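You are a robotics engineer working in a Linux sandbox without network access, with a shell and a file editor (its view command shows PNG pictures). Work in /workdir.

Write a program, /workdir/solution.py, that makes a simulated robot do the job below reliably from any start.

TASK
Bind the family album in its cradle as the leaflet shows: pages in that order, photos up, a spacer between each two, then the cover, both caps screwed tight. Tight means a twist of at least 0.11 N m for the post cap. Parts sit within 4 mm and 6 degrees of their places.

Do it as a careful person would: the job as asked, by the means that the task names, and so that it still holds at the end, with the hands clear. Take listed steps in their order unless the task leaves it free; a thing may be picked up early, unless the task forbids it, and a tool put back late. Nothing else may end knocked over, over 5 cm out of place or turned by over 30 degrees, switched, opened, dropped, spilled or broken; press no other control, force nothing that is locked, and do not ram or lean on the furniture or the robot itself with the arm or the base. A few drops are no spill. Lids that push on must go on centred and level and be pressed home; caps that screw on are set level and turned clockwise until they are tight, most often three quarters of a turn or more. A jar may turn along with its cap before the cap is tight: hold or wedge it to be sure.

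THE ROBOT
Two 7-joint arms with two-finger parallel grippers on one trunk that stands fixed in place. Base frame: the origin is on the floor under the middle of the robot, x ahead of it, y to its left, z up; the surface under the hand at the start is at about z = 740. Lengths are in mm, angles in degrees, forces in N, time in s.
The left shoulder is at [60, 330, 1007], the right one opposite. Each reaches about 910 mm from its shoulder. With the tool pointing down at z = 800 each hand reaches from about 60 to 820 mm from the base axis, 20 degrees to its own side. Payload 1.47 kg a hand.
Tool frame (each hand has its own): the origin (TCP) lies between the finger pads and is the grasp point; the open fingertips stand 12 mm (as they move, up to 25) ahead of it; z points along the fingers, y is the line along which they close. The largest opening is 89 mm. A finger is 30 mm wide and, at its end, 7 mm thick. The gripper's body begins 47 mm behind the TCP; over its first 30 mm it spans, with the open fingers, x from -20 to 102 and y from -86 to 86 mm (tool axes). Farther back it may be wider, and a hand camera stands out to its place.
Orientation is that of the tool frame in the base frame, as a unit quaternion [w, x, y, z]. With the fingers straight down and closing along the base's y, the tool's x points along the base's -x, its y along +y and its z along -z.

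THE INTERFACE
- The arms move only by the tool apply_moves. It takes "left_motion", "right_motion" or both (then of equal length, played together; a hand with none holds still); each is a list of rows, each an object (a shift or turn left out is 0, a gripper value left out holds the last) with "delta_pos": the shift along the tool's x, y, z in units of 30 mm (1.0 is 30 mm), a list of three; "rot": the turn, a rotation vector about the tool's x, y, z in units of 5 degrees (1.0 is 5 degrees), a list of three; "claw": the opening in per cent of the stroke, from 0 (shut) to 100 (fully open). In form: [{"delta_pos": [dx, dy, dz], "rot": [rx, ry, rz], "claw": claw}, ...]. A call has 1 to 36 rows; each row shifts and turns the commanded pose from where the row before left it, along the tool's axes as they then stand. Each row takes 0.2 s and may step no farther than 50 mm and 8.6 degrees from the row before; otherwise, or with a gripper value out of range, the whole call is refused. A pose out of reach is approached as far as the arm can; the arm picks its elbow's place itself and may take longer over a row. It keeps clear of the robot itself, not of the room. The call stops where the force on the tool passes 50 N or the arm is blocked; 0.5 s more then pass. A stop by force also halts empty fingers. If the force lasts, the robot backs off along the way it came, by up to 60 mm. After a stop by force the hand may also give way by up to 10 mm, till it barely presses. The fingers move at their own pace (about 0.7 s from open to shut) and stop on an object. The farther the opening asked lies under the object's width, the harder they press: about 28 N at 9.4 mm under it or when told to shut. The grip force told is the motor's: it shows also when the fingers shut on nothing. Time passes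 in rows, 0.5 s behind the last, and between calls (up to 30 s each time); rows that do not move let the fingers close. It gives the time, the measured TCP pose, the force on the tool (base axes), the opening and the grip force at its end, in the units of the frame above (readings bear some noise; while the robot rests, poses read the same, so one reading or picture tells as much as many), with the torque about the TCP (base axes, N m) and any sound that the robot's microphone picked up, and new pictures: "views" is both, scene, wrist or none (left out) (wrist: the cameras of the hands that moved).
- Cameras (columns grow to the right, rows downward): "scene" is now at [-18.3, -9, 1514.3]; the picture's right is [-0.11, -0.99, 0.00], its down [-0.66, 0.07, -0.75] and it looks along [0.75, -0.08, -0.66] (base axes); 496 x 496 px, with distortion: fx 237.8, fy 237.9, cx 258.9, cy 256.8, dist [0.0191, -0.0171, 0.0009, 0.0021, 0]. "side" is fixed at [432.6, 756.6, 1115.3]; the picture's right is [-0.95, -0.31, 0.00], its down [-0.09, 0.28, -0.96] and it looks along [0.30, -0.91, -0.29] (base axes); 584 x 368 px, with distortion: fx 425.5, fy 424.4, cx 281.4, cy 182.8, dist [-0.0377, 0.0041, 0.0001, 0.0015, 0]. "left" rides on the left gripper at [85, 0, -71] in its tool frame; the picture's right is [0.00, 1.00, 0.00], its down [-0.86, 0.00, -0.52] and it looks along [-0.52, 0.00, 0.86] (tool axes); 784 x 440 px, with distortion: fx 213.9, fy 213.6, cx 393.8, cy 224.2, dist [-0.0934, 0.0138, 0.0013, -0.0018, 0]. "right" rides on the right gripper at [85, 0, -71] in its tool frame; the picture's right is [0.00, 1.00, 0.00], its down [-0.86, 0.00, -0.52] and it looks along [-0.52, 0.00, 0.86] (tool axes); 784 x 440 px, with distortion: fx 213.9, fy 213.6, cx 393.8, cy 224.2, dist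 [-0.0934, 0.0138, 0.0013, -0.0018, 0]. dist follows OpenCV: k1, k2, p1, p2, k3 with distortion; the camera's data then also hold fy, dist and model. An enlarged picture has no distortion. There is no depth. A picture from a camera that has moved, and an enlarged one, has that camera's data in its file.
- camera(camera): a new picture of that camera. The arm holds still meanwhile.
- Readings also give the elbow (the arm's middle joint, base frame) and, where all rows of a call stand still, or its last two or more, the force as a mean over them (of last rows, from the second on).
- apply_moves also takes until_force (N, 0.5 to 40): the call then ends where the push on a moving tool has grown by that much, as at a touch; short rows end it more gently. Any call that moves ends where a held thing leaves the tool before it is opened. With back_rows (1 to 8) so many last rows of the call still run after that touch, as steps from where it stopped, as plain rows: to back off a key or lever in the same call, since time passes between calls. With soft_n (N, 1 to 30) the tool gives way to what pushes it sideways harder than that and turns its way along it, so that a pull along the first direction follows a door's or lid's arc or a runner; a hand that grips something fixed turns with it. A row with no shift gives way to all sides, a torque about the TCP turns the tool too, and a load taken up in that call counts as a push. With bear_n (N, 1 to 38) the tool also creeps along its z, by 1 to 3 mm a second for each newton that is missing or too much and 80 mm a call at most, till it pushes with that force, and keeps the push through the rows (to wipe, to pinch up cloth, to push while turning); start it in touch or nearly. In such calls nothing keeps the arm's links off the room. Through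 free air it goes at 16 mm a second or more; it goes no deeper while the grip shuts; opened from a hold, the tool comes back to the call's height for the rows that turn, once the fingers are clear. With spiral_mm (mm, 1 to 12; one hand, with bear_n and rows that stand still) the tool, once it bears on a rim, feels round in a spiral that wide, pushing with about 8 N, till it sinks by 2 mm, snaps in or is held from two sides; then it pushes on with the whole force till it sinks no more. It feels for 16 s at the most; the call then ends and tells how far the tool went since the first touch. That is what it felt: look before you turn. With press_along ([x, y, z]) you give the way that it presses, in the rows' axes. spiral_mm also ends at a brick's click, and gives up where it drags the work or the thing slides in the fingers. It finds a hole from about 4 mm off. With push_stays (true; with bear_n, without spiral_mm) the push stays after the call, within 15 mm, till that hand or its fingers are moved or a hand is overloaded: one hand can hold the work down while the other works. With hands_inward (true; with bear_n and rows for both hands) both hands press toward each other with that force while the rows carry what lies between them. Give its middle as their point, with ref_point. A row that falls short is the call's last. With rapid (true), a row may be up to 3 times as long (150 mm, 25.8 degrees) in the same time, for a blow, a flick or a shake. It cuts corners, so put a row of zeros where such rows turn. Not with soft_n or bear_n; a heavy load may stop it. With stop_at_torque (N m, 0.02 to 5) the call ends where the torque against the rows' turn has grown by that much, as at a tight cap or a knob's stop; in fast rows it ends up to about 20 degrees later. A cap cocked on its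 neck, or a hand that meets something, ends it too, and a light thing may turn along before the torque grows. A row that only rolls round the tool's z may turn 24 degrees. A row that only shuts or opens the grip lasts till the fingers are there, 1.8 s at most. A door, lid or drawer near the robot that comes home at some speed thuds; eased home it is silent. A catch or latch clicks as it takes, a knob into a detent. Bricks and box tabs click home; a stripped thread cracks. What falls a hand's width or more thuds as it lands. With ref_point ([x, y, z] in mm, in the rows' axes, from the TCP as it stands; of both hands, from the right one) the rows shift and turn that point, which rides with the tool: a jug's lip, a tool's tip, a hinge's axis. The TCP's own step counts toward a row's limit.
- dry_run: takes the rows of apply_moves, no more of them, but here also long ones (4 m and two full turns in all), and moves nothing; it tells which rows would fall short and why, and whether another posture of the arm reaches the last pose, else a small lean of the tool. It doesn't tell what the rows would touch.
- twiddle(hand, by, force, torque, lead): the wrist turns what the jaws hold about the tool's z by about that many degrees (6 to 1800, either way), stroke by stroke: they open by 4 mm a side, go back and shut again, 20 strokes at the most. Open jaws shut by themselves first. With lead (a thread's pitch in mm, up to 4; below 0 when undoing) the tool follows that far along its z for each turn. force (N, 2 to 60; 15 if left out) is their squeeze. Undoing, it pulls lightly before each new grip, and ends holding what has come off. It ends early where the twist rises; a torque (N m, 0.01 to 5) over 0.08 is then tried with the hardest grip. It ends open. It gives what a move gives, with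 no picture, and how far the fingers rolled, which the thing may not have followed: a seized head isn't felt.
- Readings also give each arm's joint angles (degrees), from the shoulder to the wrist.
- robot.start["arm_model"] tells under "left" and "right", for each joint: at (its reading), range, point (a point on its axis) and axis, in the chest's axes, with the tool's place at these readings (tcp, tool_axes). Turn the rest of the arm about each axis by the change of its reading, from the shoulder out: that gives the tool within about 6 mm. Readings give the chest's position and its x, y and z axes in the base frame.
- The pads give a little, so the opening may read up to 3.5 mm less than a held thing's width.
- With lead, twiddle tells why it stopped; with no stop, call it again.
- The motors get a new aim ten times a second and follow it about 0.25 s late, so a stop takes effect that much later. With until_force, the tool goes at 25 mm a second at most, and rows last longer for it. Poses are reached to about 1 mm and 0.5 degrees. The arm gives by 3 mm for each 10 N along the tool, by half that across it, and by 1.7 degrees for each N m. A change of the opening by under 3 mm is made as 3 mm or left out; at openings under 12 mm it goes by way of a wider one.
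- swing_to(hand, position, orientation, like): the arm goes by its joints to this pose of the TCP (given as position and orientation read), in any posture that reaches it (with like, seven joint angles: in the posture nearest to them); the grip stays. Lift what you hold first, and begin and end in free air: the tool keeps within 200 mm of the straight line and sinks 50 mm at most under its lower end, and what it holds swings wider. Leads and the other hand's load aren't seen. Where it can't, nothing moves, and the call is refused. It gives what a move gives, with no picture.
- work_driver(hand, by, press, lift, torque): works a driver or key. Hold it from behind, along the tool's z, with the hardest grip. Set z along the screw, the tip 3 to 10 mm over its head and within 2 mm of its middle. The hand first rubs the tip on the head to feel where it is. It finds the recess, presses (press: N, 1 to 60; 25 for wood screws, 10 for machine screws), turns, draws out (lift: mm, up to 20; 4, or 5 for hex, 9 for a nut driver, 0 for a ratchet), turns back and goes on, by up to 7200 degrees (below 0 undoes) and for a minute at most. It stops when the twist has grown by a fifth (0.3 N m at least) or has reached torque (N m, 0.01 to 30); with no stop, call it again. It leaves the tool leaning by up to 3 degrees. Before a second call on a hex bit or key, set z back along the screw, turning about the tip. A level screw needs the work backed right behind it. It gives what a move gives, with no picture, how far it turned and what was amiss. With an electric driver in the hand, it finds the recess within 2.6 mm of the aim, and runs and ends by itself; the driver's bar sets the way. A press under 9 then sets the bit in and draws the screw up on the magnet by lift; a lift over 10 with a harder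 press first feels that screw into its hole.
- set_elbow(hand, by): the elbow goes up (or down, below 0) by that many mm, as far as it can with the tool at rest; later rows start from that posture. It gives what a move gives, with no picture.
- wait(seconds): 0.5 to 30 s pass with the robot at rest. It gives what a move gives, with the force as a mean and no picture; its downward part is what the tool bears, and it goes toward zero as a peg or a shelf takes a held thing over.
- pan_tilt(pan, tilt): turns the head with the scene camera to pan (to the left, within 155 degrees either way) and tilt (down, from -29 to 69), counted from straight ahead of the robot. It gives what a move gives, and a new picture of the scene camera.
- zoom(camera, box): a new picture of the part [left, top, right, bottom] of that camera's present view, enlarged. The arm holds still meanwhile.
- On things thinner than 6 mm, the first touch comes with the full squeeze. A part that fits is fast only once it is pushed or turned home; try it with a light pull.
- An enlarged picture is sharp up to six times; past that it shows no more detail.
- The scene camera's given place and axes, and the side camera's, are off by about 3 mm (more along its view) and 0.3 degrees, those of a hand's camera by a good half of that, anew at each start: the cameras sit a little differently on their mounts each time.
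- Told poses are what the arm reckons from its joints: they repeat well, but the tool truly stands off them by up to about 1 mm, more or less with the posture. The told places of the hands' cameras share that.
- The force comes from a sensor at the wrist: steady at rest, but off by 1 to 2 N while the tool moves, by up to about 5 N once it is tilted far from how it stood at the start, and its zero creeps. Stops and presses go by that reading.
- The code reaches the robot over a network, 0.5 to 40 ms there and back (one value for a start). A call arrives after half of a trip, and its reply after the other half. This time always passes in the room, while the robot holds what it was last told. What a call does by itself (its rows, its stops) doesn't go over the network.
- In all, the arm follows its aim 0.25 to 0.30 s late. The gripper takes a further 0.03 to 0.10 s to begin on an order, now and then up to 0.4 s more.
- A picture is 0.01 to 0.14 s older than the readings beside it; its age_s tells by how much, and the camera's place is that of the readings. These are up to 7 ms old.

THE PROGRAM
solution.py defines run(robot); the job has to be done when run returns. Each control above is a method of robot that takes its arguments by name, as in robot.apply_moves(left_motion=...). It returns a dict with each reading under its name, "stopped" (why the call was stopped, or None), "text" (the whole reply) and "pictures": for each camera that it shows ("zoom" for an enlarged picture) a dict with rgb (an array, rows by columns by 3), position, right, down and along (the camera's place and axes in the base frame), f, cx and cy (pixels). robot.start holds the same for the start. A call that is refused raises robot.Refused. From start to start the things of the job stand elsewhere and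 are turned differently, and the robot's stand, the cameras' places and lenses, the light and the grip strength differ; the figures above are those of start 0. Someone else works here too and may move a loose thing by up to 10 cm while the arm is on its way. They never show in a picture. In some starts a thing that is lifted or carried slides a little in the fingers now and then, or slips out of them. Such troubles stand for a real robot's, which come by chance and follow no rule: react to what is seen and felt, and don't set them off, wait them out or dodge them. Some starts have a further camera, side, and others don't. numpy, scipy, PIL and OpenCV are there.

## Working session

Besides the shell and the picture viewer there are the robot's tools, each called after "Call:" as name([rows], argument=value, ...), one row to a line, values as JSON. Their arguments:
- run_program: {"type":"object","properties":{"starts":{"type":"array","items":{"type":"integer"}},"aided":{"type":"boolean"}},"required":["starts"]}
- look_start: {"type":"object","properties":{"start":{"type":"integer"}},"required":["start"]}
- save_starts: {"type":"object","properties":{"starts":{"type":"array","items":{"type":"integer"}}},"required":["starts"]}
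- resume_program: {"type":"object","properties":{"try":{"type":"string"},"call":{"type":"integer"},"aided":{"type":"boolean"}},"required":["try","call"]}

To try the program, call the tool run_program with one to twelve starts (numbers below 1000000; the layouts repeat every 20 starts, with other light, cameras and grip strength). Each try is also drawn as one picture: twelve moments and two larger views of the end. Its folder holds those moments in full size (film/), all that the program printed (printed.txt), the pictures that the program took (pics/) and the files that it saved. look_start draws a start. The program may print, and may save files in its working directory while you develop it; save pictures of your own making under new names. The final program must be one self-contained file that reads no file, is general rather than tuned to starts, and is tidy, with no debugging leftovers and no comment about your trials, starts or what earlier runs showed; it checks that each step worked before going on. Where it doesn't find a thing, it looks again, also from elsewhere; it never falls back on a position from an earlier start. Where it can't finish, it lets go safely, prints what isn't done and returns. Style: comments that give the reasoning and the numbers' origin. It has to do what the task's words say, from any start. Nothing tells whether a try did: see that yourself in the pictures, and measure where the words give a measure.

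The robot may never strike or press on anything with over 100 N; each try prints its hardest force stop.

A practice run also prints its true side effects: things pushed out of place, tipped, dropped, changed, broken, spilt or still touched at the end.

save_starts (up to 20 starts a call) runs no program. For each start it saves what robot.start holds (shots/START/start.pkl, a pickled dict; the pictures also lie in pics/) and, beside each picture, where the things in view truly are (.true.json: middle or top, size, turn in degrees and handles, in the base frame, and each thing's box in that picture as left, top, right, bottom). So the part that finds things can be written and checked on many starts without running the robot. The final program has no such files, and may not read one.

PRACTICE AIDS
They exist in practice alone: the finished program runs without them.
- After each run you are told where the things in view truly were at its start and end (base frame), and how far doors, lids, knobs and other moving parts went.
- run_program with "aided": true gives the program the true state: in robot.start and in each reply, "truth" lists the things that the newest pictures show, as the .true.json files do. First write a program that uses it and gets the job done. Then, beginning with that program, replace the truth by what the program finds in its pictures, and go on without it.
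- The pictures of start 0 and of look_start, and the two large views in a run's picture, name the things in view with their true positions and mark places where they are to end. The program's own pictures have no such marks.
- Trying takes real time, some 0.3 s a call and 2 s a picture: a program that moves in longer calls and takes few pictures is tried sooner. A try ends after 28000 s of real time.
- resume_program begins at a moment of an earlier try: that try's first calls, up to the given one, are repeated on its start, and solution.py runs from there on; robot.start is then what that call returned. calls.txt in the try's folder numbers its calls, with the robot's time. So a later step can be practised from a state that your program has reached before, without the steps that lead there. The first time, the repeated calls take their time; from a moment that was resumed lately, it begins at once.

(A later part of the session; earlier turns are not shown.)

Call:
run_program(starts=[200,201,203,206,212,213,214,215,216,217,218,219])

```text
start 200: the program ran to its end; ended at 603 s after 431 calls; force stops 0; side effects: none; picture: runs/045_start200/film.png
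truly, at the start (base frame, mm): album page middle [642.0, -302.0, 840.0], turned -7.0 degrees; spacer strip middle [722.0, 285.0, 756.0], turned -90.0 degrees; album page middle [725.0, -312.0, 840.0], turned -7.0 degrees; spacer strip middle [722.0, 230.0, 756.0], turned -90.0 degrees; album page middle [600.0, -298.0, 840.0], turned -7.0 degrees; spacer strip middle [722.0, 175.0, 756.0], turned -90.0 degrees; album page middle [685.0, -307.0, 840.0], turned -7.0 degrees; album cover middle [761.0, -316.0, 840.0], turned 173.0 degrees; post cap middle [621.0, 265.0, 750.0], turned 124.0 degrees; post cap middle [632.0, 195.0, 750.0], turned 90.0 degrees; album back middle [710.0, -30.0, 800.0], turned -90.0 degrees; binding cradle middle [710.0, -30.0, 765.0], turned -90.0 degrees; binding tray middle [700.0, 230.0, 747.0], turned -90.0 degrees; page rack middle [678.0, -306.0, 758.0], turned -97.0 degrees
truly, at the end (base frame, mm): album page middle [710.0, -39.0, 791.0], turned -89.0 degrees; spacer strip middle [709.0, 39.0, 797.0], turned -89.0 degrees; album page middle [710.0, -39.0, 796.0], turned -89.0 degrees; spacer strip middle [709.0, 39.0, 802.0], turned -89.0 degrees; album page middle [710.0, -40.0, 801.0], turned -89.0 degrees; spacer strip middle [710.0, 39.0, 792.0], turned -88.0 degrees; album page middle [710.0, -40.0, 804.0], turned -89.0 degrees; album cover middle [660.0, -305.0, 777.0], turned 174.0 degrees; post cap middle [621.0, 265.0, 750.0], turned 124.0 degrees; post cap middle [632.0, 195.0, 750.0], turned 90.0 degrees
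spacer 1: it does not go over the posts
the cover: swing_to was refused: it found no way there; nothing moved
the left hand did not get to [ 322.  -42. 1039.]: 52 mm and 0 degrees short
the cover: swing_to was refused: it found no way there; nothing moved
the left hand did not get to [ 321.  -40. 1045.]: 53 mm and 0 degrees short
the cover: swing_to was refused: it found no way there; nothing moved
the left hand did not get to [ 321.  -40. 1045.]: 52 mm and 0 degrees short
the cover: swing_to was refused: it found no way there; nothing moved
the left hand did not get to [ 321.  -40. 1045.]: 53 mm and 0 degrees short
the cover: swing_to was refused: it found no way there; nothing moved
the left hand did not get to [ 320.  -40. 1044.]: 53 mm and 0 degrees short
the cover: swing_to was refused: it found no way there; nothing moved
the left hand did not get to [ 322.  -40. 1044.]: 53 mm and 0 degrees short
the cover: swing_to was refused: it found no way there; nothing moved
the left hand did not get to [ 322.  -41. 1045.]: 52 mm and 0 degrees short
the cover: swing_to was refused: it found no way there; nothing moved
the left hand did not get to [ 321.  -40. 1044.]: 52 mm and 0 degrees short
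Not done: the cover; squaring the album in its cradle; the far cap; the near cap; the last check of the album's place

start 201: the program ran to its end; ended at 807 s after 576 calls; force stops 0; side effects: none; picture: runs/045_start201/film.png
truly, at the start (base frame, mm): album page middle [492.0, -317.0, 840.0], turned -5.0 degrees; spacer strip middle [559.0, 284.0, 756.0], turned -94.0 degrees; album page middle [576.0, -324.0, 840.0], turned -5.0 degrees; spacer strip middle [555.0, 229.0, 756.0], turned -94.0 degrees; album page middle [451.0, -313.0, 840.0], turned -5.0 degrees; spacer strip middle [551.0, 174.0, 756.0], turned -94.0 degrees; album page middle [536.0, -321.0, 840.0], turned -5.0 degrees; album cover middle [612.0, -327.0, 840.0], turned 174.0 degrees; post cap middle [468.0, 271.0, 750.0], turned 86.0 degrees; post cap middle [463.0, 201.0, 750.0], turned 86.0 degrees; page rack middle [529.0, -320.0, 758.0], turned -95.0 degrees; album back middle [560.0, -30.0, 800.0], turned -90.0 degrees; binding cradle middle [560.0, -30.0, 765.0], turned -90.0 degrees; binding tray middle [533.0, 231.0, 747.0], turned -94.0 degrees
truly, at the end (base frame, mm): album page middle [561.0, -31.0, 791.0], turned -89.0 degrees; spacer strip middle [558.0, 48.0, 797.0], turned -89.0 degrees; album page middle [560.0, -30.0, 796.0], turned -89.0 degrees; spacer strip middle [559.0, 48.0, 802.0], turned -89.0 degrees; album page middle [559.0, -30.0, 801.0], turned -89.0 degrees; spacer strip middle [560.0, 47.0, 792.0], turned -89.0 degrees; album page middle [560.0, -30.0, 804.0], turned -89.0 degrees; album cover middle [560.0, -30.0, 807.0], turned -89.0 degrees; post cap middle [468.0, 271.0, 750.0], turned 86.0 degrees; post cap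 middle [461.0, 200.0, 750.0], turned 86.0 degrees; page rack middle [529.0, -320.0, 758.0], turned -95.0 degrees
the far cap: it has slid in the fingers
the far cap: it has slid in the fingers
the far cap: its post was felt +6 mm off the right height
the far cap: its post was felt +4 mm off the right height
the far cap: it has slid in the fingers
the far cap: it has slid in the fingers
the far cap: it has slid in the fingers
the far cap: it has slid in the fingers
Not done: the far cap; the near cap; the last check of the album's place

start 203: the program ran to its end; ended at 741 s after 461 calls; force stops 0; side effects: none; picture: runs/045_start203/film.png
truly, at the start (base frame, mm): album page middle [493.0, -163.0, 840.0], turned -10.0 degrees; spacer strip middle [572.0, 435.0, 756.0], turned -90.0 degrees; album page middle [576.0, -178.0, 840.0], turned -10.0 degrees; spacer strip middle [572.0, 380.0, 756.0], turned -90.0 degrees; album page middle [452.0, -156.0, 840.0], turned -10.0 degrees; spacer strip middle [572.0, 325.0, 756.0], turned -90.0 degrees; album page middle [536.0, -171.0, 840.0], turned -10.0 degrees; album cover middle [611.0, -184.0, 840.0], turned 169.0 degrees; post cap middle [482.0, 415.0, 750.0], turned 90.0 degrees; post cap middle [482.0, 345.0, 750.0], turned 90.0 degrees; page rack middle [529.0, -170.0, 758.0], turned -100.0 degrees; album back middle [560.0, 120.0, 800.0], turned -90.0 degrees; binding cradle middle [560.0, 120.0, 765.0], turned -90.0 degrees
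truly, at the end (base frame, mm): album page middle [559.0, 121.0, 790.0], turned -91.0 degrees; spacer strip middle [561.0, 199.0, 801.0], turned -90.0 degrees; album page middle [559.0, 121.0, 795.0], turned -90.0 degrees; spacer strip middle [561.0, 199.0, 791.0], turned -90.0 degrees; album page middle [560.0, 121.0, 800.0], turned -90.0 degrees; spacer strip middle [561.0, 199.0, 796.0], turned -90.0 degrees; album page middle [560.0, 121.0, 804.0], turned -90.0 degrees; album cover middle [560.0, 121.0, 806.0], turned -90.0 degrees; post cap middle [520.0, 199.0, 813.0], turned 29.0 degrees; post cap middle [600.0, 198.0, 813.0], turned 37.0 degrees; binding tray middle [550.0, 380.0, 747.0], turned -90.0 degrees
The album is bound.

start 206: the program ran to its end; ended at 570 s after 392 calls; force stops 0; side effects: none; picture: runs/045_start206/film.png
truly, at the start (base frame, mm): album page middle [635.0, -300.0, 840.0], turned -5.0 degrees; spacer strip middle [724.0, 283.0, 756.0], turned -91.0 degrees; album page middle [718.0, -308.0, 840.0], turned -5.0 degrees; spacer strip middle [724.0, 228.0, 756.0], turned -91.0 degrees; album page middle [593.0, -297.0, 840.0], turned -5.0 degrees; spacer strip middle [723.0, 173.0, 756.0], turned -91.0 degrees; album page middle [678.0, -304.0, 840.0], turned -5.0 degrees; album cover middle [754.0, -311.0, 840.0], turned 174.0 degrees; post cap middle [634.0, 264.0, 750.0], turned 89.0 degrees; post cap middle [633.0, 194.0, 750.0], turned 89.0 degrees; album back middle [710.0, -30.0, 800.0], turned -90.0 degrees; binding cradle middle [710.0, -30.0, 765.0], turned -90.0 degrees; page rack middle [671.0, -303.0, 758.0], turned -95.0 degrees; binding tray middle [702.0, 228.0, 747.0], turned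 -91.0 degrees
truly, at the end (base frame, mm): album page middle [710.0, -40.0, 791.0], turned -89.0 degrees; spacer strip middle [709.0, 39.0, 792.0], turned -89.0 degrees; album page middle [710.0, -41.0, 796.0], turned -89.0 degrees; spacer strip middle [710.0, 39.0, 797.0], turned -89.0 degrees; album page middle [710.0, -41.0, 801.0], turned -89.0 degrees; spacer strip middle [708.0, 37.0, 802.0], turned -89.0 degrees; album page middle [710.0, -41.0, 804.0], turned -89.0 degrees; album cover middle [651.0, -301.0, 777.0], turned 175.0 degrees; post cap middle [634.0, 264.0, 750.0], turned 89.0 degrees; post cap middle [633.0, 194.0, 750.0], turned 89.0 degrees
the cover: swing_to was refused: it found no way there; nothing moved
the left hand did not get to [ 322.  -42. 1044.]: 50 mm and 0 degrees short
the cover: swing_to was refused: it found no way there; nothing moved
the left hand did not get to [ 322.  -40. 1044.]: 46 mm and 0 degrees short
the cover: swing_to was refused: it found no way there; nothing moved
the cover: swing_to was refused: it found no way there; nothing moved
the cover: swing_to was refused: it found no way there; nothing moved
the cover: swing_to was refused: it found no way there; nothing moved
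the cover: swing_to was refused: it found no way there; nothing moved
the cover: swing_to was refused: it found no way there; nothing moved
Not done: the cover; squaring the album in its cradle; the far cap; the near cap; the last check of the album's place

start 212: the program ran to its end; ended at 752 s after 470 calls; force stops 0; side effects: none; picture: runs/045_start212/film.png
truly, at the start (base frame, mm): album page middle [510.0, -208.0, 840.0], turned -20.0 degrees; spacer strip middle [571.0, 371.0, 756.0], turned -106.0 degrees; album page middle [589.0, -237.0, 840.0], turned -20.0 degrees; spacer strip middle [556.0, 318.0, 756.0], turned -106.0 degrees; album page middle [471.0, -193.0, 840.0], turned -20.0 degrees; spacer strip middle [541.0, 265.0, 756.0], turned -106.0 degrees; album page middle [551.0, -223.0, 840.0], turned -20.0 degrees; album cover middle [622.0, -249.0, 840.0], turned 159.0 degrees; post cap middle [461.0, 358.0, 750.0], turned 148.0 degrees; post cap middle [460.0, 308.0, 750.0], turned 74.0 degrees; album back middle [560.0, 70.0, 800.0], turned -90.0 degrees; page rack middle [544.0, -220.0, 758.0], turned -110.0 degrees; binding cradle middle [560.0, 70.0, 765.0], turned -90.0 degrees
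truly, at the end (base frame, mm): album page middle [559.0, 70.0, 790.0], turned -91.0 degrees; spacer strip middle [562.0, 149.0, 801.0], turned -91.0 degrees; album page middle [560.0, 70.0, 795.0], turned -91.0 degrees; spacer strip middle [561.0, 149.0, 796.0], turned -91.0 degrees; album page middle [559.0, 71.0, 800.0], turned -91.0 degrees; spacer strip middle [561.0, 148.0, 791.0], turned -91.0 degrees; album page middle [559.0, 71.0, 804.0], turned -91.0 degrees; album cover middle [561.0, 71.0, 806.0], turned -91.0 degrees; post cap middle [521.0, 149.0, 813.0], turned 96.0 degrees; post cap middle [601.0, 148.0, 813.0], turned 29.0 degrees; binding tray middle [535.0, 324.0, 747.0], turned -106.0 degrees
The album is bound.

start 213: the program ran to its end; ended at 770 s after 461 calls; force stops 0; side effects: none; picture: runs/045_start213/film.png
truly, at the start (base frame, mm): album page middle [627.0, -202.0, 840.0], turned 3.0 degrees; spacer strip middle [784.0, 367.0, 756.0], turned -114.0 degrees; album page middle [711.0, -198.0, 840.0], turned 3.0 degrees; spacer strip middle [762.0, 316.0, 756.0], turned -114.0 degrees; album page middle [585.0, -204.0, 840.0], turned 3.0 degrees; spacer strip middle [740.0, 266.0, 756.0], turned -114.0 degrees; album page middle [670.0, -200.0, 840.0], turned 3.0 degrees; album cover middle [746.0, -196.0, 840.0], turned -178.0 degrees; post cap middle [693.0, 385.0, 750.0], turned 66.0 degrees; post cap middle [665.0, 321.0, 750.0], turned 66.0 degrees; album back middle [710.0, 70.0, 800.0], turned -90.0 degrees
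truly, at the end (base frame, mm): album page middle [709.0, 70.0, 790.0], turned -91.0 degrees; spacer strip middle [710.0, 149.0, 796.0], turned -90.0 degrees; album page middle [709.0, 69.0, 795.0], turned -90.0 degrees; spacer strip middle [711.0, 149.0, 801.0], turned -90.0 degrees; album page middle [710.0, 71.0, 800.0], turned -90.0 degrees; spacer strip middle [711.0, 148.0, 791.0], turned -91.0 degrees; album page middle [709.0, 71.0, 804.0], turned -90.0 degrees; album cover middle [710.0, 71.0, 806.0], turned -90.0 degrees; post cap middle [670.0, 148.0, 813.0], turned 37.0 degrees; post cap middle [750.0, 148.0, 813.0], turned 45.0 degrees
The album is bound.

start 214: the program ran to its end; ended at 797 s after 502 calls; force stops 0; side effects: none; picture: runs/045_start214/film.png
truly, at the start (base frame, mm): album page middle [548.0, -226.0, 840.0], turned 0.0 degrees; spacer strip middle [625.0, 385.0, 756.0], turned -97.0 degrees; album page middle [632.0, -226.0, 840.0], turned 0.0 degrees; spacer strip middle [618.0, 330.0, 756.0], turned -97.0 degrees; album page middle [506.0, -226.0, 840.0], turned 0.0 degrees; spacer strip middle [612.0, 275.0, 756.0], turned -97.0 degrees; album page middle [591.0, -226.0, 840.0], turned 0.0 degrees; album cover middle [667.0, -226.0, 840.0], turned 179.0 degrees; post cap middle [533.0, 375.0, 750.0], turned 83.0 degrees; post cap middle [525.0, 306.0, 750.0], turned 83.0 degrees; album back middle [610.0, 70.0, 800.0], turned -90.0 degrees; binding cradle middle [610.0, 70.0, 765.0], turned -90.0 degrees; page rack middle [584.0, -226.0, 758.0], turned -90.0 degrees
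truly, at the end (base frame, mm): album page middle [609.0, 71.0, 790.0], turned -91.0 degrees; spacer strip middle [611.0, 150.0, 801.0], turned -91.0 degrees; album page middle [609.0, 71.0, 795.0], turned -90.0 degrees; spacer strip middle [611.0, 150.0, 791.0], turned -91.0 degrees; album page middle [609.0, 72.0, 800.0], turned -91.0 degrees; spacer strip middle [611.0, 150.0, 796.0], turned -91.0 degrees; album page middle [609.0, 72.0, 804.0], turned -91.0 degrees; album cover middle [609.0, 72.0, 806.0], turned -91.0 degrees; post cap middle [570.0, 150.0, 813.0], turned 26.0 degrees; post cap middle [650.0, 149.0, 813.0], turned 60.0 degrees
the far cap: the left hand did not get to [532. 305. 875.]: stopped in row 1 (left hand): the held thing left the tool; the commanded pose is now the measured one
The album is bound.

start 215: the program ran to its end; ended at 759 s after 469 calls; force stops 0; side effects: none; picture: runs/045_start215/film.png
truly, at the start (base frame, mm): album page middle [485.0, -277.0, 840.0], turned 0.0 degrees; spacer strip middle [629.0, 318.0, 756.0], turned -98.0 degrees; album page middle [569.0, -277.0, 840.0], turned 0.0 degrees; spacer strip middle [622.0, 264.0, 756.0], turned -98.0 degrees; album page middle [443.0, -277.0, 840.0], turned 0.0 degrees; spacer strip middle [614.0, 209.0, 756.0], turned -98.0 degrees; album page middle [528.0, -277.0, 840.0], turned 0.0 degrees; album cover middle [604.0, -277.0, 840.0], turned 179.0 degrees; post cap middle [537.0, 311.0, 750.0], turned 82.0 degrees; post cap middle [528.0, 241.0, 750.0], turned 82.0 degrees; album back middle [560.0, 20.0, 800.0], turned -90.0 degrees; binding cradle middle [560.0, 20.0, 765.0], turned -90.0 degrees; page rack middle [521.0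, -277.0, 758.0], turned -90.0 degrees; binding tray middle [600.0, 267.0, 747.0], turned -98.0 degrees
truly, at the end (base frame, mm): album page middle [559.0, 21.0, 790.0], turned -90.0 degrees; spacer strip middle [560.0, 100.0, 796.0], turned -90.0 degrees; album page middle [559.0, 21.0, 795.0], turned -90.0 degrees; spacer strip middle [560.0, 100.0, 801.0], turned -90.0 degrees; album page middle [559.0, 22.0, 800.0], turned -90.0 degrees; spacer strip middle [560.0, 99.0, 791.0], turned -91.0 degrees; album page middle [559.0, 22.0, 804.0], turned -90.0 degrees; album cover middle [559.0, 22.0, 806.0], turned -90.0 degrees; post cap middle [519.0, 99.0, 813.0], turned 36.0 degrees; post cap middle [599.0, 99.0, 813.0], turned 56.0 degrees; page rack middle [521.0, -277.0, 758.0], turned -90.0 degrees
The album is bound.

start 216: the program ran to its end; ended at 209 s after 121 calls; force stops 0; side effects: none; picture: runs/045_start216/film.png
truly, at the start (base frame, mm): album page middle [475.0, -338.0, 840.0], turned 22.0 degrees; spacer strip middle [577.0, 278.0, 756.0], turned -103.0 degrees; album page middle [553.0, -306.0, 840.0], turned 22.0 degrees; spacer strip middle [565.0, 225.0, 756.0], turned -103.0 degrees; album page middle [436.0, -354.0, 840.0], turned 22.0 degrees; spacer strip middle [552.0, 171.0, 756.0], turned -103.0 degrees; album page middle [515.0, -321.0, 840.0], turned 22.0 degrees; album cover middle [586.0, -292.0, 840.0], turned -158.0 degrees; post cap middle [485.0, 279.0, 750.0], turned 77.0 degrees; post cap middle [459.0, 227.0, 750.0], turned 143.0 degrees; page rack middle [508.0, -324.0, 758.0], turned -68.0 degrees; album back middle [560.0, -30.0, 800.0], turned -90.0 degrees; binding cradle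 middle [560.0, -30.0, 765.0], turned -90.0 degrees; binding tray middle [543.0, 230.0, 747.0], turned -103.0 degrees
truly, at the end (base frame, mm): album page middle [437.0, -349.0, 832.0], turned 20.0 degrees; spacer strip middle [577.0, 278.0, 756.0], turned -103.0 degrees; album page middle [511.0, -327.0, 840.0], turned 20.0 degrees; spacer strip middle [565.0, 225.0, 756.0], turned -103.0 degrees; album page middle [392.0, -369.0, 840.0], turned 20.0 degrees; spacer strip middle [552.0, 171.0, 756.0], turned -103.0 degrees; album page middle [474.0, -344.0, 840.0], turned 20.0 degrees; album cover middle [549.0, -313.0, 840.0], turned 20.0 degrees; post cap middle [485.0, 279.0, 750.0], turned 77.0 degrees; post cap middle [459.0, 227.0, 750.0], turned 143.0 degrees; page rack middle [466.0, -343.0, 758.0], turned -70.0 degrees
page 1: the right hand did not get to [ 495.  -40. 1127.]: stopped in row 3 (right hand): the held thing left the tool; the commanded pose is now the measured one
page 1: the fingers met something beside it
page 1: the fingers met something beside it
page 1: it is not in the right hand
page 1: it is not in the right hand
page 1: it is not in the right hand
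page 1: it is not in the right hand
page 1: it is not in the right hand
Not done: page 1; spacer 1; page 2; spacer 2; page 3; spacer 3; page 4; the cover; squaring the album in its cradle; the far cap; the near cap; the last check of the album's place

start 217: the program ran to its end; ended at 812 s after 490 calls; force stops 0; side effects: none; picture: runs/045_start217/film.png
truly, at the start (base frame, mm): album page middle [578.0, -229.0, 840.0], turned 18.0 degrees; spacer strip middle [677.0, 380.0, 756.0], turned -92.0 degrees; album page middle [658.0, -204.0, 840.0], turned 18.0 degrees; spacer strip middle [675.0, 325.0, 756.0], turned -92.0 degrees; album page middle [538.0, -242.0, 840.0], turned 18.0 degrees; spacer strip middle [673.0, 271.0, 756.0], turned -92.0 degrees; album page middle [620.0, -216.0, 840.0], turned 18.0 degrees; album cover middle [692.0, -193.0, 840.0], turned -163.0 degrees; post cap middle [586.0, 364.0, 750.0], turned 88.0 degrees; post cap middle [584.0, 294.0, 750.0], turned 88.0 degrees; page rack middle [613.0, -218.0, 758.0], turned -72.0 degrees; album back middle [660.0, 70.0, 800.0], turned -90.0 degrees
truly, at the end (base frame, mm): album page middle [659.0, 71.0, 790.0], turned -90.0 degrees; spacer strip middle [661.0, 150.0, 796.0], turned -90.0 degrees; album page middle [659.0, 71.0, 795.0], turned -90.0 degrees; spacer strip middle [660.0, 150.0, 801.0], turned -90.0 degrees; album page middle [659.0, 72.0, 800.0], turned -90.0 degrees; spacer strip middle [660.0, 149.0, 791.0], turned -90.0 degrees; album page middle [659.0, 72.0, 804.0], turned -90.0 degrees; album cover middle [660.0, 72.0, 806.0], turned -90.0 degrees; post cap middle [620.0, 149.0, 813.0], turned 46.0 degrees; post cap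 middle [700.0, 149.0, 813.0], turned 64.0 degrees
squaring the album in its cradle: the album does not go home in its cradle
The album is bound.

start 218: the program ran to its end; ended at 724 s after 469 calls; force stops 0; side effects: none; picture: runs/045_start218/film.png
truly, at the start (base frame, mm): album page middle [510.0, -227.0, 840.0], turned 0.0 degrees; spacer strip middle [565.0, 381.0, 756.0], turned -92.0 degrees; album page middle [594.0, -227.0, 840.0], turned 0.0 degrees; spacer strip middle [563.0, 326.0, 756.0], turned -92.0 degrees; album page middle [468.0, -227.0, 840.0], turned 0.0 degrees; spacer strip middle [561.0, 271.0, 756.0], turned -92.0 degrees; album page middle [553.0, -227.0, 840.0], turned 0.0 degrees; album cover middle [629.0, -228.0, 840.0], turned 179.0 degrees; post cap middle [474.0, 364.0, 750.0], turned 88.0 degrees; post cap middle [472.0, 294.0, 750.0], turned 88.0 degrees; album back middle [560.0, 70.0, 800.0], turned -90.0 degrees; binding cradle middle [560.0, 70.0, 765.0], turned -90.0 degrees; page rack middle [546.0, -227.0, 758.0], turned -90.0 degrees; binding tray middle [541.0, 327.0, 747.0], turned -92.0 degrees
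truly, at the end (base frame, mm): album page middle [559.0, 71.0, 790.0], turned -91.0 degrees; spacer strip middle [561.0, 149.0, 796.0], turned -90.0 degrees; album page middle [559.0, 70.0, 795.0], turned -90.0 degrees; spacer strip middle [561.0, 149.0, 791.0], turned -91.0 degrees; album page middle [560.0, 72.0, 800.0], turned -90.0 degrees; spacer strip middle [560.0, 150.0, 801.0], turned -90.0 degrees; album page middle [560.0, 72.0, 804.0], turned -90.0 degrees; album cover middle [561.0, 72.0, 806.0], turned -90.0 degrees; post cap middle [521.0, 149.0, 813.0], turned 42.0 degrees; post cap middle [601.0, 149.0, 813.0], turned 55.0 degrees; binding tray middle [541.0, 327.0, 747.0], turned -92.0 degrees
The album is bound.

start 219: the program ran to its end; ended at 424 s after 307 calls; force stops 0; side effects: none; picture: runs/045_start219/film.png
truly, at the start (base frame, mm): album page middle [561.0, -337.0, 840.0], turned 10.0 degrees; spacer strip middle [647.0, 280.0, 756.0], turned -96.0 degrees; album page middle [644.0, -323.0, 840.0], turned 10.0 degrees; spacer strip middle [641.0, 226.0, 756.0], turned -96.0 degrees; album page middle [520.0, -345.0, 840.0], turned 10.0 degrees; spacer strip middle [635.0, 171.0, 756.0], turned -96.0 degrees; album page middle [604.0, -330.0, 840.0], turned 10.0 degrees; album cover middle [679.0, -317.0, 840.0], turned -171.0 degrees; post cap middle [556.0, 270.0, 750.0], turned 84.0 degrees; post cap middle [548.0, 201.0, 750.0], turned 84.0 degrees; album back middle [610.0, -30.0, 800.0], turned -90.0 degrees; page rack middle [597.0, -331.0, 758.0], turned -80.0 degrees; binding cradle middle [610.0, -30.0, 765.0], turned -90.0 degrees
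truly, at the end (base frame, mm): album page middle [610.0, -37.0, 791.0], turned -89.0 degrees; spacer strip middle [610.0, 41.0, 797.0], turned -89.0 degrees; album page middle [610.0, -37.0, 796.0], turned -89.0 degrees; spacer strip middle [610.0, 41.0, 802.0], turned -89.0 degrees; album page middle [610.0, -37.0, 801.0], turned -89.0 degrees; spacer strip middle [610.0, 41.0, 792.0], turned -89.0 degrees; album page middle [530.0, -190.0, 768.0], turned 3.0 degrees; album cover middle [679.0, -317.0, 840.0], turned 9.0 degrees; post cap middle [556.0, 270.0, 750.0], turned 84.0 degrees; post cap middle [548.0, 201.0, 750.0], turned 84.0 degrees
page 4: the right hand did not get to [ 495.  -40. 1127.]: stopped in row 10 (right hand): the held thing left the tool; the commanded pose is now the measured one
page 4: it is not where it was seen
page 4: it is not where it was seen
page 4: it is not where it was seen
page 4: it is not where it was seen
page 4: it is not where it was seen
page 4: it is not where it was seen
page 4: it is not where it was seen
Not done: page 4; the cover; squaring the album in its cradle; the far cap; the near cap; the last check of the album's place
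```

```bash
cd /workdir && grep -n -B14 -A10 -m1 "TROUBLE the cover" runs/045_start200/log.txt | cut -c1-230; grep -n -B8 -A3 -m1 "TROUBLE spacer" runs/045_start200/log.txt | cut -c1-230; ls runs/045_start200/film
```

```text
348-288 t434 r draw_sheet:1010<add_sheet:975 p[754.8, -349.0, 934.3] q[-13, 50, 7, 52, 20, 78, -96] F[0.1, 0.0, 0.1] T[0.0, 0.04, 0.0] w18.4 g0   
349-289 t435 r draw_sheet:1012<add_sheet:975 p[749.4, -347.9, 933.8] q[-13, 48, 7, 55, 20, 76, -97] F[0.1, -0.2, 0.0] T[0.01, 0.03, 0.01] w7.3 g0   
350-290 t436 r draw_sheet:1013<add_sheet:975 p[749.7, -347.7, 934.9] q[-13, 48, 7, 55, 20, 76, -97] F[0.6, -0.2, 0.1] T[-0.02, -0.06, 0.05] w3.2 g22   
351-291 t438 r carry:263<draw_sheet:1020 p[748.0, -348.0, 968.4] q[-13, 48, 8, 50, 20, 82, -95] F[-0.2, -0.1, -0.5] T[0.0, 0.0, -0.01] w2.7 g21   
352-292 t440 r carry:263<draw_sheet:1021 p[756.2, -248.9, 1083.3] q[-29, 55, 33, 55, 59, 84, -106] F[0.3, 0.1, -0.8] T[-0.02, 0.02, 0.08] w2.7 g21   
353-293 t446 r carry:263<draw_sheet:1022 p[485.2, -40.0, 1129.8] q[-70, -68, 57, 102, 61, 89, -5] F[-0.3, -0.4, -0.1] T[0.08, 0.02, 0.04] w2.7 g21   
354-294 t449 l swing_once:209<swing:217 p[392.4, 119.6, 1059.9] q[63, -27, 2, 169, -117, 84, -33] F[0.7, 0.8, 0.2] T[0.05, 0.02, -0.13] w8.1 g0 like[66, -27, -1, 169, -117, 85, -34]  
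355-   #67 locate: pass_sheet 0.23 0.71 p[ 520.35  -39.96 1030.69] r[-68.8 -70.2 -69.9] moved p[-4.4  -0.11  0.23] r[-0.   0.  -0.9]
356-296 t450 l swing_once:209<swing:217 p[368.0, 79.0, 1054.1] q[67, -18, 8, 164, -108, 90, -33] F[0.5, 0.4, 0.2] T[0.03, 0.02, -0.09] w8.1 g0 like[71, -19, 5, 164, -108, 91, -33]  
357-   #68 locate: pass_sheet 0.34 0.96 p[ 518.57  -40.23 1033.7 ] r[-69.2 -69.6 -69.3] moved p[-1.39 -1.89 -0.05] r[ 0.  -0.  -0.2]
358-299 t451 l swing_once:209<swing:219 p[368.3, 79.3, 1054.2] q[67, -18, 8, 164, -108, 90, -33] F[0.6, 0.5, 0.2] T[0.03, 0.02, -0.1] w8.1 g0 like[71, -19, 5, 164, -108, 91, -33]  
359-300 t454 l swing:221<pass_sheet:1039 p[384.6, -8.7, 1053.7] q[162, -15, -83, 148, -115, 106, -38] F[0.4, 0.3, 0.3] T[0.03, 0.03, -0.07] w8.1 g0   
360-303 t456 l swing:221<pass_sheet:1039 p[390.4, -41.4, 1054.3] q[175, -36, -93, 143, -129, 121, -48] F[0.4, 0.4, 0.2] T[0.03, 0.02, -0.08] w8.1 g0   
361-306 t457 l swing:221<pass_sheet:1039 p[390.5, -41.4, 1054.4] q[175, -36, -93, 143, -129, 121, -48] F[0.4, 0.4, 0.1] T[0.02, 0.01, -0.09] w8.1 g0   
362:   #68 attempt: TROUBLE the cover swing_to was refused: it found no way there; nothing moved
363-308 t458 l clear:780<attempt:766 p[390.5, -41.4, 1054.4] q[175, -36, -93, 143, -129, 121, -48] F[0.4, 0.4, 0.2] T[0.02, 0.02, -0.08] w15.9 g0   
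364-309 t459 l clear:781<attempt:766 p[373.1, -40.7, 1050.6] q[175, -75, -92, 148, -175, 143, -83] F[0.6, 0.3, 0.1] T[0.02, 0.0, -0.08] w15.9 g0   
365-310 t460 l rise:281<park:816 p[372.7, -40.9, 1060.0] q[175, -74, -90, 148, -173, 143, -82] F[0.4, 0.7, -0.1] T[0.04, -0.02, -0.12] w15.9 g0   
366-311 t464 l swing_once:209<swing:217 p[329.9, 480.0, 1100.3] q[-30, -32, 1, 124, 0, 88, -29] F[0.0, 0.1, 0.1] T[-0.02, -0.01, -0.03] w15.9 g0 like[-29, -32, 0, 125, 0, 88, -29]  
367-312 t467 l swing_once:209<swing:217 p[391.9, 119.9, 1059.3] q[62, -27, 3, 169, -117, 84, -33] F[0.3, 0.2, 0.3] T[0.03, 0.04, -0.06] w15.9 g0 like[65, -27, 0, 169, -118, 85, -34]  
368-   #69 locate: pass_sheet 0.35 0.88 p[ 517.43  -39.82 1033.82] r[-69.6 -69.1 -69.3] moved p[-1.17 -2.93  0.22] r[-0.  -0.   0.2]
369-315 t468 l swing_once:209<swing:219 p[392.5, 120.4, 1059.1] q[62, -28, 3, 169, -117, 84, -33] F[0.5, 0.5, 0.2] T[0.03, 0.02, -0.1] w15.9 g0 like[65, -27, 0, 169, -118, 85, -34]  
370-316 t470 l swing:221<pass_sheet:1039 p[390.5, 30.2, 1059.2] q[65, -9, 8, 153, -110, 90, -33] F[0.6, 0.4, 0.0] T[0.03, -0.01, -0.08] w15.9 g0   
371-318 t470 l swing_once:209<swing:219 p[390.5, 30.7, 1059.1] q[65, -9, 8, 154, -110, 89, -33] F[0.5, 0.4, 0.2] T[0.03, 0.02, -0.09] w15.9 g0 like[63, -9, 10, 154, -110, 89, -33]  
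372-319 t473 l swing:221<pass_sheet:1039 p[389.6, -40.5, 1059.1] q[176, -24, -94, 142, -121, 112, -43] F[0.6, 0.2, 0.0] T[0.04, -0.01, -0.07] w15.9 g0   
88-81 t131 l carry:263<add_spacer:1277 p[645.6, 66.6, 862.3] q[12, 38, 17, 84, -14, 57, 33] F[-0.3, -0.3, -0.3] T[0.02, -0.04, -0.02] w21.9 g24   
89-   #21 find_posts: 0.69 1.00 p[708.82  40.56 814.94] r[0.  0.  0.4]
90-   #22 locate: see_held_spacer 0.64 0.94 p[647.62  66.31 848.17] r[-0.   0.2  0.3] moved p[ 0.44 -0.    0.58] r[-0.   0.1 -0.2]
91-84 t133 l line_up:1075<add_spacer:1280 p[707.1, 40.8, 836.6] q[17, 55, 15, 58, -15, 65, 32] F[0.1, 0.0, 0.0] T[-0.01, 0.02, -0.01] w21.9 g24   
92-   #23 locate: see_held_spacer 0.69 0.97 p[709.11  40.54 822.33] r[-0.1 -0.5  0.8] moved p[-0.1   0.05 -0.16] r[-0.  -0.4  0.2]
93-   #23 line_up: 0.29
94-86 t134 l add_spacer:1283<attempt:761 p[707.1, 40.9, 831.9] q[17, 56, 15, 58, -15, 64, 32] F[0.3, 0.5, -0.6] T[-0.08, 0.06, -0.02] w21.9 g24  stopped in row 4 (left hand): the force on the tool changed by as much as was asked; 
95-   #23 add_spacer: True [ 0.16  0.11 15.61]
96:   #23 attempt: TROUBLE spacer 1 it does not go over the posts
97-87 t135 l rise:281<put_back:269 p[707.4, 41.7, 863.2] q[17, 54, 15, 55, -15, 69, 31] F[0.6, 0.1, 0.4] T[-0.02, 0.09, -0.01] w21.9 g24   
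98-88 t139 l put_back:270<clear:777 p[720.4, 230.0, 798.6] q[0, 48, 12, 77, -12, 53, 15] F[0.1, 0.1, 0.0] T[-0.02, 0.03, -0.02] w21.9 g23   
99-89 t140 l put_back:271<clear:777 p[720.6, 230.3, 773.9] q[1, 50, 12, 78, -13, 50, 15] F[0.3, 0.2, 0.1] T[-0.03, 0.04, -0.01] w21.9 g23   
00_0s.png
01_12s.png
02_56s.png
03_79s.png
04_104s.png
05_148s.png
06_187s.png
07_263s.png
08_335s.png
09_414s.png
10_567s.png
11_603s.png
```

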